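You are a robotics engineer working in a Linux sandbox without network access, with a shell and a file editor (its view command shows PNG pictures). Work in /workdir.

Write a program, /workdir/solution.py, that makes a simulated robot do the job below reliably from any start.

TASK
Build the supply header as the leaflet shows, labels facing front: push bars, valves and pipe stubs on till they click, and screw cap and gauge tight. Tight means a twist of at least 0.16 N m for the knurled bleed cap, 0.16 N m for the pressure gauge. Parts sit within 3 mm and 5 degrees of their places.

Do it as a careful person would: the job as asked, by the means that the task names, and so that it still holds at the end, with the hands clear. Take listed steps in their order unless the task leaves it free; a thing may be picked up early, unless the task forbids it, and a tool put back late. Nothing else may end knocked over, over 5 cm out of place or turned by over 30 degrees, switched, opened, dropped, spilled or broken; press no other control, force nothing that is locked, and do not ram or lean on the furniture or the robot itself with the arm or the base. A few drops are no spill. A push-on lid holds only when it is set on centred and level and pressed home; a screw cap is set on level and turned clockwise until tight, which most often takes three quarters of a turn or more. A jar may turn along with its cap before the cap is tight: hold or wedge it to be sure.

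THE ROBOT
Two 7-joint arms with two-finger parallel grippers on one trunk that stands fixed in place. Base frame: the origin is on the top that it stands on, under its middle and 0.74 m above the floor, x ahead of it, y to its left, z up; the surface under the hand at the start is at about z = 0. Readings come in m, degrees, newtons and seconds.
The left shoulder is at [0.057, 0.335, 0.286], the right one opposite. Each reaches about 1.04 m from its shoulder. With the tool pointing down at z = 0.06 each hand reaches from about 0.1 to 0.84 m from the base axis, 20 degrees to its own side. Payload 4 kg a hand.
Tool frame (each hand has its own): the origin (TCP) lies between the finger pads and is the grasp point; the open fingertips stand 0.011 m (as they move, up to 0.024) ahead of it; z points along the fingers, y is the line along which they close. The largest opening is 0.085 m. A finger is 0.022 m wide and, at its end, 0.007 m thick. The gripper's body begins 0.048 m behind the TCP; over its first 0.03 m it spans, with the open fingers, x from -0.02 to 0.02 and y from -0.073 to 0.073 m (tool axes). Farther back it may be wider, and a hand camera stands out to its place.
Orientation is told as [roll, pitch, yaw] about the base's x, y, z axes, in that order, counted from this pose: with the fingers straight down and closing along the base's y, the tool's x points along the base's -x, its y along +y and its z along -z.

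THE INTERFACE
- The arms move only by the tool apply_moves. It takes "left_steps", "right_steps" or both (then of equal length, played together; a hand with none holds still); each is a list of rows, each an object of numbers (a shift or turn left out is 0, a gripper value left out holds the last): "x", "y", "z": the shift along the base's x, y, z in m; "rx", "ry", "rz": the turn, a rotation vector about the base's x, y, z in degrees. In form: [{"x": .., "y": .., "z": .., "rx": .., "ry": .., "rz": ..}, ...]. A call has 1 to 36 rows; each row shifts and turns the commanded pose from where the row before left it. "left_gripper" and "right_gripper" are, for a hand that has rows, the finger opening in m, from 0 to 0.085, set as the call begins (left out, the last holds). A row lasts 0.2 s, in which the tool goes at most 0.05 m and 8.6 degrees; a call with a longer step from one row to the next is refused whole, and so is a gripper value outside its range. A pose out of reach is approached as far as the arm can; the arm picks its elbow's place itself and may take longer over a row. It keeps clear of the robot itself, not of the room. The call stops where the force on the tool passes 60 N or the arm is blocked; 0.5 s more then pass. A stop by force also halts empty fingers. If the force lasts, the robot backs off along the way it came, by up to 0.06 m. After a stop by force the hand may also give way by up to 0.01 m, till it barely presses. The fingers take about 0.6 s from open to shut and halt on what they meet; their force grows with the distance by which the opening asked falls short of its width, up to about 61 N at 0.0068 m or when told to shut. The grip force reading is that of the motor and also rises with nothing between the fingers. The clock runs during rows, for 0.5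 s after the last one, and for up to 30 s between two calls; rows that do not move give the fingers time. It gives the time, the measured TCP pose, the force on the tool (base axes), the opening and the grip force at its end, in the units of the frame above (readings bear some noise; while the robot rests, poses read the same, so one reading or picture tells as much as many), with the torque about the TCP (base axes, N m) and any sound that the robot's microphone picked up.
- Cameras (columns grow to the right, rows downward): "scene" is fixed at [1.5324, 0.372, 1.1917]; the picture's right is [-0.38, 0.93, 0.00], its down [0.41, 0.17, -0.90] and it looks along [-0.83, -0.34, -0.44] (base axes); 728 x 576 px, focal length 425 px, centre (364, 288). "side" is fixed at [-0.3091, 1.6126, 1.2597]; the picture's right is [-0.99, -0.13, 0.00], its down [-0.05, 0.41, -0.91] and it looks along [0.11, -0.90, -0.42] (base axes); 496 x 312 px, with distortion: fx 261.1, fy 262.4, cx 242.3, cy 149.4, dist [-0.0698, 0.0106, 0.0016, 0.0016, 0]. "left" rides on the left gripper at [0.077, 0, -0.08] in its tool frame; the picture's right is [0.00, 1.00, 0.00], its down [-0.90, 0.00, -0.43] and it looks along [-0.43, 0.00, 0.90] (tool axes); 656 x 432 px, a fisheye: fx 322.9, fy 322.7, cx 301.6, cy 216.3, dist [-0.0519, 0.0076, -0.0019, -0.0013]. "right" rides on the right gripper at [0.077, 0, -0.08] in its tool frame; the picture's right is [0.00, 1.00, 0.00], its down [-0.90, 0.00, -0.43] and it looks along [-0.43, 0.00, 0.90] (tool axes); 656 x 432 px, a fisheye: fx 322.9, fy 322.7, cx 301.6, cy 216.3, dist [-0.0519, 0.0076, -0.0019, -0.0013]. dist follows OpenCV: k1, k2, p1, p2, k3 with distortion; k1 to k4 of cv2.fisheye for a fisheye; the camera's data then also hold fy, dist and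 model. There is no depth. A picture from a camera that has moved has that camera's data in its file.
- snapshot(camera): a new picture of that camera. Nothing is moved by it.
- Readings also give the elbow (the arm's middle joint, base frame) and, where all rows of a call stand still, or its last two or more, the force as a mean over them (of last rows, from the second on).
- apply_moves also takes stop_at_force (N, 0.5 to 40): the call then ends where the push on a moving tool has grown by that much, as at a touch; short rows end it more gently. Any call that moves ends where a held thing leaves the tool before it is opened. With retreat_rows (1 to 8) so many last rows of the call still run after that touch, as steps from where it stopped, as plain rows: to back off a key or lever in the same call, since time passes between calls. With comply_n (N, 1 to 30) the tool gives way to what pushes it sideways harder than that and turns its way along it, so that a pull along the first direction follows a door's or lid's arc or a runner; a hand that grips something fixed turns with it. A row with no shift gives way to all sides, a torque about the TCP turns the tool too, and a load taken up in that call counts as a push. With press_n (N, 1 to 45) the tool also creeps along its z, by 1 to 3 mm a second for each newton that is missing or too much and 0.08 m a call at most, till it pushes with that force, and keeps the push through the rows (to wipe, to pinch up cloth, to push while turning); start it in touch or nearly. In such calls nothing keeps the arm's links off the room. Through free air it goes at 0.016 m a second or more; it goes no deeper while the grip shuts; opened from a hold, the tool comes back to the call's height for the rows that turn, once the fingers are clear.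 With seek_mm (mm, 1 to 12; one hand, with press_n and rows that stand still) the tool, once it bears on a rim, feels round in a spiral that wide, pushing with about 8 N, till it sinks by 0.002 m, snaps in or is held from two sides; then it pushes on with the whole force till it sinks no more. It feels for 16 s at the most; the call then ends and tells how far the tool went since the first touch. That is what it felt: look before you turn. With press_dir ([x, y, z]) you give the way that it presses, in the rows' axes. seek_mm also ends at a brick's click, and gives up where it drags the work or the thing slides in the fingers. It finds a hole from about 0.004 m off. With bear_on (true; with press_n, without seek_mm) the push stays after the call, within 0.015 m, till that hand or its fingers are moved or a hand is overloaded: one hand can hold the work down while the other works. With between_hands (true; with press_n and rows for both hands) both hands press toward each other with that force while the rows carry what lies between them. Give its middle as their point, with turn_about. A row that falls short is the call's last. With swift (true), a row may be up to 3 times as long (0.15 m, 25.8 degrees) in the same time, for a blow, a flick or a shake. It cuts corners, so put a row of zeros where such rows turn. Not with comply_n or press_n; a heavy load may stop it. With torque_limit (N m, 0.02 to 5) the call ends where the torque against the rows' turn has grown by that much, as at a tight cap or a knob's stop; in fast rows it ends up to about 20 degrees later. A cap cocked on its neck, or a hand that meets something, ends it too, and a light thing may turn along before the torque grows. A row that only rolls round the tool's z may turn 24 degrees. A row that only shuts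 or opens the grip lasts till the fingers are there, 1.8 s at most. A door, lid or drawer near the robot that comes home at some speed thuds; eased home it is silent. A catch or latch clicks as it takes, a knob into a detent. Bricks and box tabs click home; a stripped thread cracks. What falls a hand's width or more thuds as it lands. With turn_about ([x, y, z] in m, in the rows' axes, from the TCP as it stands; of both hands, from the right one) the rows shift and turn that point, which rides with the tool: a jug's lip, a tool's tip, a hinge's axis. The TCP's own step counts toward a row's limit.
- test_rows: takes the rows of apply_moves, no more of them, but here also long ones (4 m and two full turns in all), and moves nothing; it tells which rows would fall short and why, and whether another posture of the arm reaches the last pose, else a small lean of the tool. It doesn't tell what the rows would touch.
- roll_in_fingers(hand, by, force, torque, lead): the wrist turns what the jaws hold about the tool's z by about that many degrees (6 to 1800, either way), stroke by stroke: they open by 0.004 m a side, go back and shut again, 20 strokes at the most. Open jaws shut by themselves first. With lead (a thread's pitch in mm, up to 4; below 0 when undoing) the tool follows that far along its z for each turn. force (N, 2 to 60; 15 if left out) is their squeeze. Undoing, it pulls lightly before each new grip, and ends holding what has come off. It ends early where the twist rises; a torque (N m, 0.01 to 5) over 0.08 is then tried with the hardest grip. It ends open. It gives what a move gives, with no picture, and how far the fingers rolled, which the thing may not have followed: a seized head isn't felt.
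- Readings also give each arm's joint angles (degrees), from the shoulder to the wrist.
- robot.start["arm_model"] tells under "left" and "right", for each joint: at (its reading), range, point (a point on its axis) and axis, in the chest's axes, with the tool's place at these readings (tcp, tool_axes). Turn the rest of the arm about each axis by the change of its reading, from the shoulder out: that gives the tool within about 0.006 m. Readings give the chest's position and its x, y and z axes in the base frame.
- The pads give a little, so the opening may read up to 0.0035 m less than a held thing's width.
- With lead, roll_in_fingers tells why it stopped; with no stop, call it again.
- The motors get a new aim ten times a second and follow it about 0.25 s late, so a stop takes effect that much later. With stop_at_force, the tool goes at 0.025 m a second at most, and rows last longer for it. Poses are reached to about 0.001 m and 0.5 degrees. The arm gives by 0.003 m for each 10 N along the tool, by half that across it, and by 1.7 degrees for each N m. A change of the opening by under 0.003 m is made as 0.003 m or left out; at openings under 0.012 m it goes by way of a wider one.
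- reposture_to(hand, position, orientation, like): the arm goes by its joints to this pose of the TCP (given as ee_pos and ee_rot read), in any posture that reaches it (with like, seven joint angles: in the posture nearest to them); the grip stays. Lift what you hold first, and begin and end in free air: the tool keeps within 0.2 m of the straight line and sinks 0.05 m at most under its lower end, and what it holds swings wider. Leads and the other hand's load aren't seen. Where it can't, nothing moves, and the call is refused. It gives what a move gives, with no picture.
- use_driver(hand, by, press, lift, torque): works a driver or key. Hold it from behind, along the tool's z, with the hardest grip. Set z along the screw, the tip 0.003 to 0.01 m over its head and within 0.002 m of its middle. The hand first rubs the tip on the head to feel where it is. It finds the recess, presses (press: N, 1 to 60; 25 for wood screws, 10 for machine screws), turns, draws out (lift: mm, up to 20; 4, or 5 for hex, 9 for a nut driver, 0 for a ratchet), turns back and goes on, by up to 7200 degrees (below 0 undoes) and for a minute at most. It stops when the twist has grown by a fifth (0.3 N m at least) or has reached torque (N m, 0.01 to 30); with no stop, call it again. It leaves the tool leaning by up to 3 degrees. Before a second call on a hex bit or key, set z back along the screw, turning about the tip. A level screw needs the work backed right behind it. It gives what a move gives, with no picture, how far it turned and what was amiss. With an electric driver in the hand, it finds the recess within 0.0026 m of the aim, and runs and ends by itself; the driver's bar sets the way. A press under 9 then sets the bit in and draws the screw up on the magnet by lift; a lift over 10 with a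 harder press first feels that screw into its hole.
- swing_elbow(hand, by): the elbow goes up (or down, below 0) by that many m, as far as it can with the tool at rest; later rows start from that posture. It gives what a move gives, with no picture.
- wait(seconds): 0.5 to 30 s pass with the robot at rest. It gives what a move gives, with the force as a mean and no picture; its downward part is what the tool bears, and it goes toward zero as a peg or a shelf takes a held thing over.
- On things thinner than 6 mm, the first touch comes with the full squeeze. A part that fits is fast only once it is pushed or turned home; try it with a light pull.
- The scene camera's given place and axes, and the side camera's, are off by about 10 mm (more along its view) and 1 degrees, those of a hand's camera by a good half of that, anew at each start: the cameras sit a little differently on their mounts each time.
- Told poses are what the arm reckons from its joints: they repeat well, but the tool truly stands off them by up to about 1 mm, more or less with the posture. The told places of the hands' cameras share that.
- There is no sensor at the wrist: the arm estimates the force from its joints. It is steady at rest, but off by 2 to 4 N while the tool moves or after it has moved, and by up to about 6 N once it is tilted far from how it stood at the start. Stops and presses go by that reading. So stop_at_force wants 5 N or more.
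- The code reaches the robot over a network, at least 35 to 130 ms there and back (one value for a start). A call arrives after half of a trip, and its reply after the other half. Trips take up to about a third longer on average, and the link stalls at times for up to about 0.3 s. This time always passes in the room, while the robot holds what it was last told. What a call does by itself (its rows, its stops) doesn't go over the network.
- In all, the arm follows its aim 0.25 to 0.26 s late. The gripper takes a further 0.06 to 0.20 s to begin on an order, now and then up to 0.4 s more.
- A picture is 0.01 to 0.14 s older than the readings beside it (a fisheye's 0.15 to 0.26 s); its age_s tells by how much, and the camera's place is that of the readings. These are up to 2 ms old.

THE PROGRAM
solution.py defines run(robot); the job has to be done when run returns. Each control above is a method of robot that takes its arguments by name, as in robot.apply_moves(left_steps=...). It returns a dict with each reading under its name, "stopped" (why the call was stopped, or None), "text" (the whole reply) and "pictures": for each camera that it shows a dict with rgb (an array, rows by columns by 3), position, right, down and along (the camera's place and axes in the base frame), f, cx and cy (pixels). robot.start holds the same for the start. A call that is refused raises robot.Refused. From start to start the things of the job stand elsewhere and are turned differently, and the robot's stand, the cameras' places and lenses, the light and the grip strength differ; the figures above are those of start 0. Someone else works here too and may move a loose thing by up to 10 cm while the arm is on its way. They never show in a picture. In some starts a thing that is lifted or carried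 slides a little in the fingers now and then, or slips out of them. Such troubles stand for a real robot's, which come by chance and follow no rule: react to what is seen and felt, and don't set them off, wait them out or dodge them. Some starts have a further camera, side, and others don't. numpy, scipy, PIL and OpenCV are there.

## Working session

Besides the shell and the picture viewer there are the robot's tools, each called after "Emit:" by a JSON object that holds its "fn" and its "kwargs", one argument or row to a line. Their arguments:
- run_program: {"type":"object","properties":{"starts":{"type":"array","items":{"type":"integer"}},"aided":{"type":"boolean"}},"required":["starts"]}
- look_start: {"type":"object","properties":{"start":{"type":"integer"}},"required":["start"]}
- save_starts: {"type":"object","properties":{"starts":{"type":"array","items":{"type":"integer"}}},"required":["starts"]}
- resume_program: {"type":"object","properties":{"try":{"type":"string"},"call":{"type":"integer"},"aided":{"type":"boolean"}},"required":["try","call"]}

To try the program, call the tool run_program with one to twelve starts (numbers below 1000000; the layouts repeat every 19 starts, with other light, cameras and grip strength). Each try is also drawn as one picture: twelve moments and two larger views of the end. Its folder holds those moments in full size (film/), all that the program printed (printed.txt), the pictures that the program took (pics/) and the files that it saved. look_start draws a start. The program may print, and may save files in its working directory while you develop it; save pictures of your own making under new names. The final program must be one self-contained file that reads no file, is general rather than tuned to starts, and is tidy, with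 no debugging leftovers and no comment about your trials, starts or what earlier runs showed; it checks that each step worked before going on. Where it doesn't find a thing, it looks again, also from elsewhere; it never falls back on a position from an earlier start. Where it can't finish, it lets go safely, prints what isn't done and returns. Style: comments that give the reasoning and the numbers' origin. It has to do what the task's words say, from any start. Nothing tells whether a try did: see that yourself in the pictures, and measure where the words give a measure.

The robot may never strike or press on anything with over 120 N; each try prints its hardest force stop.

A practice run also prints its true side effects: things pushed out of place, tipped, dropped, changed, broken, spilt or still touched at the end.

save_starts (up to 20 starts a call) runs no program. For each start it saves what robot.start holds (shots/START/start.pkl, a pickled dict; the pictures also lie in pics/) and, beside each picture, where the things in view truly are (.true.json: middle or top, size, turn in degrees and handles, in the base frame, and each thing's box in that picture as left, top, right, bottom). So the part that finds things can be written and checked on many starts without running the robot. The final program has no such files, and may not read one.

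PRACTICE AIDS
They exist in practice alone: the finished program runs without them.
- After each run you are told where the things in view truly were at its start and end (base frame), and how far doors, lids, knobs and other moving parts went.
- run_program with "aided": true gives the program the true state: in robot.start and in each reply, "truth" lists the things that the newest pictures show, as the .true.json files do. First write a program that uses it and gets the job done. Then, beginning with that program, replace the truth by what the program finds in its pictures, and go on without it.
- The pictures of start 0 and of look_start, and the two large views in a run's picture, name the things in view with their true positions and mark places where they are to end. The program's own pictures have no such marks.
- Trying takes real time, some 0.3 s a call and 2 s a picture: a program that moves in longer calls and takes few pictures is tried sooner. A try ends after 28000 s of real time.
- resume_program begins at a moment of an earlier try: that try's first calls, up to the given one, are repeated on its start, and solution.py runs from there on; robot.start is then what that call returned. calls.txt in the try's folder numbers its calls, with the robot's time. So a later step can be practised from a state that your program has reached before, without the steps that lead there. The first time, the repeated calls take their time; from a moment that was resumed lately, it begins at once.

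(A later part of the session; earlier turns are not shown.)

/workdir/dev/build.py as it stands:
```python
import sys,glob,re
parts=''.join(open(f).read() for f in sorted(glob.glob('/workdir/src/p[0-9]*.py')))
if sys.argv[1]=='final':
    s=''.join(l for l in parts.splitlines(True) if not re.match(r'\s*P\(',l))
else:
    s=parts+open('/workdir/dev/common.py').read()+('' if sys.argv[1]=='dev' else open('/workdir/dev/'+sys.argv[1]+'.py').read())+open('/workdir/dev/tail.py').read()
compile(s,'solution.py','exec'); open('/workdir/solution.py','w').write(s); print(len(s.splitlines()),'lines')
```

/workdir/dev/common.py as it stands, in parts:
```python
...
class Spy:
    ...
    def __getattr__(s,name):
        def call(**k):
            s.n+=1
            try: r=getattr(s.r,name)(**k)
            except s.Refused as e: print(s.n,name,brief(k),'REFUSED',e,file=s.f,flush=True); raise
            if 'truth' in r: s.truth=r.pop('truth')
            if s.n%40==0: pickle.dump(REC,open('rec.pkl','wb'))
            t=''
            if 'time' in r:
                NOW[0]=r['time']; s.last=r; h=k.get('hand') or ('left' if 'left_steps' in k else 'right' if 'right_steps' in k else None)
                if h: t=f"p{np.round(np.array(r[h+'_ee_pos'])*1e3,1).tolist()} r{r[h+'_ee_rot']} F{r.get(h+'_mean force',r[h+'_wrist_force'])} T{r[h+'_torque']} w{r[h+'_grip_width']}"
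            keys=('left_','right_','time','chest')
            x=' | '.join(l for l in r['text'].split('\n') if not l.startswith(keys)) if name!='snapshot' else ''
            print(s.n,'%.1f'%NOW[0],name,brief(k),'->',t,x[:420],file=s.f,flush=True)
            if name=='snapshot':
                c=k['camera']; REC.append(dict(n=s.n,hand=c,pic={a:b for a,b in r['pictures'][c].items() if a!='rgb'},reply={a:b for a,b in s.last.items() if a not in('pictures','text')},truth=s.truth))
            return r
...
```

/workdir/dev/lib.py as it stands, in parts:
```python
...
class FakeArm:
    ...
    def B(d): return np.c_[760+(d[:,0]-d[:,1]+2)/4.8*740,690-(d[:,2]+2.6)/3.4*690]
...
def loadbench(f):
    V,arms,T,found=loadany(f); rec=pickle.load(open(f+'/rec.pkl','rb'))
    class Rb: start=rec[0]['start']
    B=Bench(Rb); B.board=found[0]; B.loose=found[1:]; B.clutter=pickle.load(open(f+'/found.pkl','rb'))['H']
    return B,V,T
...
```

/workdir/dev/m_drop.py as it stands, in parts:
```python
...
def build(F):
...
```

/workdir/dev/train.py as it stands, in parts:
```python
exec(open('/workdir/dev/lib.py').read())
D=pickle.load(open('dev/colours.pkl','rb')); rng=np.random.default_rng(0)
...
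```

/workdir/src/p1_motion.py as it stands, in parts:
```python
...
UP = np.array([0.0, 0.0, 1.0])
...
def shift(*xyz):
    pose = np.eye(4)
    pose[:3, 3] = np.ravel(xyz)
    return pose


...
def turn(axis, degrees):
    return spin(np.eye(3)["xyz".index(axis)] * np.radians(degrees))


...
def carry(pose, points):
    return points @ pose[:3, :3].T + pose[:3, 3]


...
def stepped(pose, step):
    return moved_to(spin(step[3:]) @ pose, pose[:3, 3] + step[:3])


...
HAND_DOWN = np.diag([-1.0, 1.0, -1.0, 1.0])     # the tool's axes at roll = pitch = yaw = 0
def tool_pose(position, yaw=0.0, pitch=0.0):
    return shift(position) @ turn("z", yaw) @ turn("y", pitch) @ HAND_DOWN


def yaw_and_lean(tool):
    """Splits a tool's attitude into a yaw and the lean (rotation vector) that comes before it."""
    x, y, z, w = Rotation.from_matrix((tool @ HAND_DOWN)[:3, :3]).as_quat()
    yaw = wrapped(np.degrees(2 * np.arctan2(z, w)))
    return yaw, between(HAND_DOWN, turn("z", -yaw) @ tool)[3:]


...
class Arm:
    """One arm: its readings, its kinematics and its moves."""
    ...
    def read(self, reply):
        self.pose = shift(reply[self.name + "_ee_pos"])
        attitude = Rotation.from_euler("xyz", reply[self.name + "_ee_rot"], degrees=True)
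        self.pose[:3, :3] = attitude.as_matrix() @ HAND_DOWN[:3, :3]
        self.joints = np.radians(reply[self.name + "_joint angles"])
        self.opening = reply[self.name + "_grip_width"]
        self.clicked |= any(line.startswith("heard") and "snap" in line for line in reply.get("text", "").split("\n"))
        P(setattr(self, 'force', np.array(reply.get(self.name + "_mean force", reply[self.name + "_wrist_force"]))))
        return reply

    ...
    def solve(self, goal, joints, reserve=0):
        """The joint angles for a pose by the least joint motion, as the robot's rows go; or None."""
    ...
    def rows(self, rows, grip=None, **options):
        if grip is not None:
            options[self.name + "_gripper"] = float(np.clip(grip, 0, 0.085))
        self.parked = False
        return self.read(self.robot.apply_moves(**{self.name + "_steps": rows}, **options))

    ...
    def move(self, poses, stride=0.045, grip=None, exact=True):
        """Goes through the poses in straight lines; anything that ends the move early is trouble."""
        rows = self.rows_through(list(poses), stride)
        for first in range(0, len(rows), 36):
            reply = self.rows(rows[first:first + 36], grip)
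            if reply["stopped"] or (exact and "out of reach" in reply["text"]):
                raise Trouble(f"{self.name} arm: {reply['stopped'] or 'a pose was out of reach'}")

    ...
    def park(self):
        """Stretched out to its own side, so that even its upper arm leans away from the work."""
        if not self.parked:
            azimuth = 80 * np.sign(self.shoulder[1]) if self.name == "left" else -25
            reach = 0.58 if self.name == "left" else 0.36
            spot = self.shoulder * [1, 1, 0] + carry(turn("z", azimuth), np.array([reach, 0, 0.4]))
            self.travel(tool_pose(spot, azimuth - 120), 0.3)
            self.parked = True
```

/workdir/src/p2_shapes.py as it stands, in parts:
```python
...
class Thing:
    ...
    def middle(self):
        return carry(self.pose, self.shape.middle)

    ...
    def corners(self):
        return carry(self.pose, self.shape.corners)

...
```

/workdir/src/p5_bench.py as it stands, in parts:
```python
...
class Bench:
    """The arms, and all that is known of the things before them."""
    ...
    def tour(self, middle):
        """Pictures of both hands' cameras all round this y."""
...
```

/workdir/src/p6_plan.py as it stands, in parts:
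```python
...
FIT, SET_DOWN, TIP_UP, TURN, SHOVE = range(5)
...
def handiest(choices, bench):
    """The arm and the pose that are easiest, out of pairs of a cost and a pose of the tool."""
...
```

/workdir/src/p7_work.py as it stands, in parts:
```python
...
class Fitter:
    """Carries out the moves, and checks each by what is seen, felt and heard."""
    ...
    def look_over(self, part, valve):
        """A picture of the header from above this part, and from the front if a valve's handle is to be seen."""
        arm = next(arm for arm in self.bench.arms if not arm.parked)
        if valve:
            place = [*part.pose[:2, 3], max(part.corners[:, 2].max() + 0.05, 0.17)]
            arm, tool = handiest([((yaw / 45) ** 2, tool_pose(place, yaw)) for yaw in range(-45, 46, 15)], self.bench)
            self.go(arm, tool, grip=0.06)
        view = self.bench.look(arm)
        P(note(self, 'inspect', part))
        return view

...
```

```bash
cd /workdir && cat > dev/mock.py <<'E'
exec(open('/workdir/dev/lib.py').read())
import collections,traceback
class Mock:
    class Refused(Exception): pass
    def __init__(s,start):
        s.start=start; s.arms={k:Arm(s,k) for k in('left','right')}; s.n=collections.Counter(); s.t=0; s.width=.03; s.F=None; s.ev=[]
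    def reply(s,text='',stopped=None):
        r=dict(text=text,stopped=stopped)
        for k,a in s.arms.items():
            r[k+'_ee_pos']=a.pose[:3,3].copy(); r[k+'_ee_rot']=Rotation.from_matrix((a.pose@HAND_DOWN)[:3,:3]).as_euler('xyz',degrees=True)
            r[k+'_joint angles']=np.degrees(a.joints); r[k+'_grip_width']=a.opening; r[k+'_wrist_force']=[0,0,0]
        return r
    def apply_moves(s,**k):
        h='left' if 'left_steps' in k else 'right'; a=s.arms[h]; text=''; rows=k[h+'_steps']; assert 0<len(rows)<=36
        for r in rows:
            v=np.array([r.get(c,0) for c in('x','y','z','rx','ry','rz')],float); assert np.linalg.norm(v[:3])<=.05 and np.linalg.norm(v[3:])<=8.6
            v[3:]=np.radians(v[3:]); p=stepped(a.pose,v); q=a.solve(p,a.joints); s.t+=.2
            if q is None: text='out of reach'; break
            a.pose,a.joints=p,q
        if h+'_gripper' in k: g=k[h+'_gripper']; a.opening=g if g>0 or rows!=[{}] else s.width-.001
        if k.get('press_n',0)>20: text+='\nheard: snap'
        s.t+=.6; return s.reply(text)
    def test_rows(s,**k): return dict(text='')
    def wait(s,seconds): return s.reply()
    def reposture_to(s,hand,position,orientation,like):
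        a=s.arms[hand]; a.pose=tool_pose(position,orientation[2]); a.joints=np.radians(like); s.ev.append('RP'+hand[0]+('!LOAD' if s.F.move else '')); return s.reply()
    def roll_in_fingers(s,hand,**k):
        a=s.arms[hand]; a.opening+=.01; return s.reply('fingers rolled: 1000.0\nstopped: torque asked for')
def P(*a):
    if a[0] and str(a[0]).startswith(('TROUBLE','  ASIDE','tour')): M.ev.append(' '.join(map(str,a)))
for n in('note','inhand','fmt','offseat','glance','maydrop'): globals()[n]=lambda *a:None
def describe(m):
    M.width=m.grasp.width if m.grasp else 0; M.ev.append(m.part.kind.name.split()[-1][0]+m.arm.name[0].upper()+'FSTUH'[m.how].replace('F','')); M.last=m
    if m.how==SHOVE: M.shove=m
rng=np.random.default_rng(0)
Bench.look=lambda B,arm:None
Bench.confirm=Bench.locate=lambda *a,**k:None
Bench.sight_header=lambda *a,**k:None
Bench.measure=lambda B,p,v:(1,0,5*(rng.random()<.3))
Fitter.feel_out=lambda *a:None
_c=cheapest
def cheapest(moves,B):
    m=_c(moves,B)
    if m and m.how==TURN: M.width=m.grasp.width
    return m
def survey(B,seats):
    if B.board is None: B.board,B.loose,B.clutter=B0.board,B0.loose,B0.clutter
    B.tour(B.board.middle[1]) if 0 else [0]
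    try: B.tour(B.board.middle[1])
    except AttributeError: pass
    m=getattr(M,'shove',None)
    if m: m.part.pose=shift((m.tools[-1]-m.tools[0])[:3,3])@m.part.pose; M.shove=None
Bench.survey=survey
for f in sys.argv[1:]:
    B0,V,T=loadbench(f); M=Mock(B0.robot.start); M.F=F=Fitter(M); t0=time.time()
    try:
        F.build()
        for a in F.bench.arms: a.park()
    except Trouble as e: M.ev.append('STOP '+str(e))
    print(f[-3:],round(B0.board.pose[1,3],2),'cpu',round(time.time()-t0),'sim',round(M.t),' '.join(M.ev),flush=True)
E
export OMP_NUM_THREADS=1 OPENBLAS_NUM_THREADS=1
(timeout 570 python3 dev/mock.py runs/016_start{148,133,145,147} runs/013_start{118,119} > /tmp/o1 2>&1 &  timeout 570 python3 dev/mock.py runs/015_start130 runs/013_start{115,116,120,124,123} > /tmp/o2 2>&1; wait); cat /tmp/o1 /tmp/o2
```

```text
148 0.05 cpu 34 sim 660 RPl bL bL gR RPl cR vL vL vRH RPr RPl vRS RPl vL RPr RPl sL vLU vLU sL sL vL vLU vL vLS vR RPl sL sL sL RPl
133 0.3 cpu 25 sim 608 RPl bL bR RPl gR cR vL vL vL sL sL sL vL vLU vLU vL vLS vLS RPl vL RPl vLU vLU sL sL sL vLU RPl
145 0.3 cpu 26 sim 764 RPl bL bR RPl gR cR vL vL vLS vL sL sL sL vL vL TROUBLE neither arm gets to [0.222 0.329 0.17 ] RPl vL TROUBLE neither arm gets to [0.222 0.329 0.17 ] RPl vL TROUBLE neither arm gets to [0.222 0.329 0.17 ] RPl vL TROUBLE neither arm gets to [0.222 0.329 0.17 ] RPl vL TROUBLE neither arm gets to [0.222 0.329 0.17 ] RPl vL TROUBLE neither arm gets to [0.222 0.329 0.17 ] STOP neither arm gets to [0.222 0.329 0.17 ]
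147 0.4 cpu 18 sim 627 bL bL gR RPl cL vL vL vLS vL sL vLU sL sL vL vL vLU vLU vL vLU vLU sL sL vLU vLU sL RPl
118 0.3 cpu 11 sim 519 RPl bL bR RPl gR cR vL RPl vL vL sL RPl vLU sL sL vL vL RPl vL RPl sL RPl vLU vLU sL sL RPl
119 0.4 cpu 15 sim 575 bL bL gR RPl cL vL vL vLU vL sL sL vLU sL vLU vL vL RPl vL RPl vLU sL sL sL vLU vLU
130 0.2 cpu 45 sim 585 RPl bL bR RPl gR cR vL RPl vL vLS vLS RPl vL sL vLU vLU sL sL vL vLU vL vLS vL sL RPl sL sL
115 0.4 cpu 16 sim 569 bL bL gR RPl cL vL vL vL sL sL sL vL vLU vLU vL vL RPl vLU vLU sL sL sL vLU
116 0.4 cpu 19 sim 497 RPl bL bLS bLT bL gR RPl cL vL vL vL sL sL sL vL vL RPl vL sL RPl sL sL RPl
120 0.1 cpu 38 sim 667 RPl bL bLS bRT RPl bR RPr gL cL vL RPl vLS vL RPl vL sL vLU vLU sL vLU vLU sR RPl vL vLU vLU vL RPl vL sL sL sR RPl RPr
124 0.1 cpu 11 sim 524 bL bLT bL gR RPl cR vL RPl vL vL sL sL sL vL vLU vLU vL vL sL sL sL RPl
123 0.4 cpu 28 sim 624 RPl bL bL gR RPl cL vL vL vL vLU sL vLU sL sL vL RPl vLU vL vLS RPl vLS vL RPl sL vLU vLU sL vLU sL
```

```bash
cd /workdir && for d in runs/016*; do echo -n "$(grep -c reposture_to $d/trace.txt)/$(grep reposture_to $d/trace.txt | grep -c REFUSED) "; done; echo; grep -h reposture_to runs/016*/trace.txt | grep REFUSED | sed -E 's/like=.*REFUSED//' | cut -c1-220 | head -20
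python3 - <<'E'
def sub(f,a,b,n=1):
    s=open(f).read(); assert s.count(a)>=1,(f,a[:60]); assert n!=1 or s.count(a)==1,(f,a[:60],s.count(a)); open(f,'w').write(s.replace(a,b))
sub('src/p7_work.py','''            place = [*part.pose[:2, 3], max(part.corners[:, 2].max() + 0.05, 0.17)]
            arm, tool = handiest([((yaw / 45) ** 2, tool_pose(place, yaw)) for yaw in range(-45, 46, 15)], self.bench)
''','''            place = np.r_[part.pose[:2, 3], max(part.corners[:, 2].max() + 0.05, 0.17)]
            arm, tool = handiest([((yaw / 45) ** 2 + abs(pitch) / 15 + 30 * up, tool_pose(place + up * UP, yaw, pitch))
                                  for yaw in range(-45, 46, 15) for pitch in (0, 12) for up in (0, 0.03)], self.bench)
''')
E
cat > /tmp/t24.py <<'E'
import sys
src=open('/workdir/dev/mock.py').read().replace("for f in sys.argv[1:]:","""_f=Arm.follow
def travel(a,goal,height,then=(),grip=None,_t=Arm.travel):
    q0=np.degrees(a.joints).round(); p0=a.pose; n=len(M.ev); _t(a,goal,height,then,grip)
    if any(e.startswith('RP') for e in M.ev[n:]): print('  ',a.name,p0[:3,3].round(2),round(yaw_and_lean(p0)[0]),q0,'->',goal[:3,3].round(2),round(yaw_and_lean(goal)[0]),np.degrees(a.joints).round(),len(then))
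Arm.travel=travel
for f in sys.argv[1:]:""")
exec(src)
E
python3 /tmp/t24.py runs/016_start145 runs/013_start118 runs/013_start120
```

```text
8/0 1/0 6/3 4/0 6/0 10/0 1/0 2/0 2/0 6/0 2/0 2/0 
313 reposture_to hand=left position=[0.244, 0.57, 0.38] orientation=[0.0, 0.0, -26.626]  it found no way there; nothing moved
314 reposture_to hand=left position=[0.244, 0.57, 0.38] orientation=[0.0, 0.0, -26.626]  it found no way there; nothing moved
315 reposture_to hand=left position=[0.244, 0.57, 0.38] orientation=[0.0, 0.0, -26.626]  it found no way there; nothing moved
   left [0.45 0.51 0.35] 0 [  -5.   17.   28.   80.   -8.   85. -148.] -> [0.16 0.91 0.4 ] -40 [-77.  45.  14.  22. -11. 114. -57.] 0
   left [0.31 0.3  0.13] 90 [ 33.  13.  11. 134.  18.  40.  53.] -> [0.16 0.91 0.4 ] -40 [-77.  45.  14.  22. -11. 114. -57.] 0
   left [0.22 0.27 0.23] 165 [ 94. -17.  62. 129.  12.  69. -26.] -> [0.22 0.27 0.21] 15 [ 13. -12.  -5. 136.  -1.  56. 148.] 0
145 0.3 cpu 27 sim 604 RPl bL bR RPl gR cR vL vL vLS vL sL vLU vLU sL sL vL vLU vL vLS vLS vL sL RPl sL sL
   left [0.39 0.55 0.35] 0 [ -11.   12.   29.   86.   -6.   84. -140.] -> [0.16 0.91 0.4 ] -40 [-77.  45.  14.  22. -11. 114. -57.] 0
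   left [0.31 0.3  0.13] -90 [ 83.  32.  82. 135. -24.  44. -74.] -> [0.16 0.91 0.4 ] -40 [-77.  45.  14.  22. -11. 114. -57.] 0
   left [0.16 0.91 0.4 ] -40 [-77.  45.  14.  22. -11. 114. -57.] -> [0.3  0.6  0.12] 25 [   2.   44.   79.  120.  -50.   62. -102.] 8
   left [0.31 0.27 0.23] 165 [ 91. -10.  70. 125.  12.  59. -12.] -> [0.31 0.27 0.21] 15 [ 78.  -3.  65. 128.   3.  54. 149.] 0
   left [0.22 0.33 0.17] 30 [137.  -1. 150. 138.  -4.  53. 166.] -> [0.19 0.53 0.12] -23 [ 13.  26.  71. 136. -15.  38. -87.] 6
   left [0.22 0.38 0.17] -15 [  71.    8.   90.  137.   -1.   53. -144.] -> [0.09 0.12 0.15] 104 [ 67.  11. -14. 132.   2.  48.  -7.] 7
   left [0.22 0.38 0.21] -15 [ -12.  -12.    6.  136.    1.   56. -148.] -> [0.16 0.91 0.4 ] -40 [-77.  45.  14.  22. -11. 114. -57.] 0
118 0.3 cpu 12 sim 560 RPl bL bR RPl gR cR vL RPl vL vL sL RPl sL sL vL vLU vLU vL vL RPl vLU vLU sL RPl sL sL vLU RPl
   left [0.48 0.4  0.35] 0 [  10.   16.   27.   81.   -7.   85. -162.] -> [0.16 0.91 0.4 ] -40 [-77.  45.  14.  22. -11. 114. -57.] 0
   left [ 0.43 -0.19  0.11] 180 [ 62.  55.  20.  57. -17.  70. -45.] -> [0.16 0.91 0.4 ] -40 [-77.  45.  14.  22. -11. 114. -57.] 0
   right [ 0.46 -0.15  0.14] -90 [73. 61. 56. 81. -7. 80. 67.] -> [ 0.43 -0.16  0.11] -180 [ 27.  28.   4. 111.  -3.  41. -21.] 9
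   left [0.31 0.02 0.16] 135 [ 39.  24. -17. 108.   9.  50. -15.] -> [0.29 0.41 0.12] -28 [  44.   35.   75.  130.  -27.   51. -102.] 9
   left [0.4  0.41 0.13] 128 [ 30.  37.  37. 107.   4.  59.  54.] -> [0.39 0.42 0.12] -137 [ 13.  23.  36. 123. -21.  40.  -5.] 11
   left [0.31 0.13 0.21] 0 [ 60.   9.  24. 117.  -4.  55. 146.] -> [0.16 0.91 0.4 ] -40 [-77.  45.  14.  22. -11. 114. -57.] 0
   left [0.22 0.13 0.18] -180 [ -3.  32. -51. 113.   3.  67. -49.] -> [0.22 0.13 0.17] 0 [ 37.   6. -14. 130.   2.  44. 127.] 0
   left [0.22 0.13 0.21] 0 [ 63.   1.  12. 126.  -0.  54. 130.] -> [0.16 0.91 0.4 ] -40 [-77.  45.  14.  22. -11. 114. -57.] 0
   right [ 0.39 -0.49  0.4 ] -145 [-37.   8. -14.  82.   2.  91.  58.] -> [ 0.09 -0.17  0.15] -95 [ 70.  13. -14. 133.   4.  54.  -3.] 9
120 0.1 cpu 37 sim 557 RPl bL bLS bRT RPl bR RPr gL cL vL RPl vLS vL RPl vL sL sL sR RPl vL vL RPl vL sL sL sR RPl RPr
```

```bash
cd /workdir && python3 - <<'E'
def sub(f,a,b,n=1):
    s=open(f).read(); assert s.count(a)>=1,(f,a[:60]); assert n!=1 or s.count(a)==1,(f,a[:60],s.count(a)); open(f,'w').write(s.replace(a,b))
sub('src/p1_motion.py','''            azimuth = 80 * np.sign(self.shoulder[1]) if self.name == "left" else -25
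            reach = 0.58 if self.name == "left" else 0.36
            spot = self.shoulder * [1, 1, 0] + carry(turn("z", azimuth), np.array([reach, 0, 0.4]))
''','''            azimuth, reach, z = (80, 0.59, 0.35) if self.name == "left" else (-25, 0.36, 0.4)
            spot = self.shoulder * [1, 1, 0] + carry(turn("z", azimuth), np.array([reach, 0, z]))
''')
E
export OMP_NUM_THREADS=1 OPENBLAS_NUM_THREADS=1; python3 /tmp/t24.py runs/013_start118 runs/013_start120 | cut -c1-200; python3 dev/build.py m_drop
```

```text
   left [0.16 0.92 0.35] -40 [-63.  49.  64.  36. -46. 110. -42.] -> [0.3  0.6  0.12] 25 [   2.   44.   79.  120.  -50.   62. -102.] 8
   left [0.31 0.27 0.23] 165 [ 91. -10.  70. 125.  12.  59. -12.] -> [0.31 0.27 0.21] 15 [ 78.  -3.  65. 128.   3.  54. 149.] 0
   left [0.22 0.33 0.17] 30 [136.  -1. 149. 138.  -4.  53. 166.] -> [0.19 0.53 0.12] -23 [ 13.  26.  71. 136. -15.  38. -87.] 6
   left [0.22 0.38 0.17] -15 [  69.   23.  101.  137.  -16.   57. -120.] -> [0.09 0.12 0.15] 104 [ 67.  11. -14. 132.   2.  48.  -7.] 7
118 0.3 cpu 21 sim 530 bL bR gR cR vL RPl vL vL sL RPl vLU vLU sL sL vL vLU vL vL RPl sL RPl sL sL
   right [ 0.46 -0.15  0.14] -90 [73. 61. 56. 81. -7. 80. 67.] -> [ 0.43 -0.16  0.11] -180 [ 27.  28.   4. 111.  -3.  41. -21.] 9
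   left [0.31 0.02 0.16] 135 [ 77.  25.  35. 109. -18.  52.  12.] -> [0.29 0.41 0.12] -28 [  44.   35.   75.  130.  -27.   51. -102.] 9
   left [0.4  0.41 0.13] 128 [ 30.  37.  37. 107.   4.  59.  54.] -> [0.39 0.42 0.12] -137 [ 13.  23.  36. 123. -21.  40.  -5.] 11
   left [0.31 0.13 0.21] 0 [ 60.   9.  24. 117.  -4.  55. 146.] -> [0.16 0.92 0.35] -40 [-76.  43.  14.  35. -10. 103. -56.] 0
   left [0.22 0.13 0.18] -180 [ -4.  33. -52. 113.   4.  67. -50.] -> [0.22 0.13 0.17] 0 [ 37.   6. -14. 130.   2.  44. 127.] 0
   right [ 0.39 -0.49  0.4 ] -145 [-37.   8. -14.  82.   2.  91.  58.] -> [ 0.09 -0.17  0.15] -95 [ 70.  13. -14. 133.   4.  54.  -3.] 9
120 0.1 cpu 48 sim 664 bL bLS bRT bR RPr gL cL vL RPl vLS vL RPl vL sL sL sR RPl vL vLU vLU vL RPl vL vLU vLU sL sL sR RPr vRU
2062 lines
```

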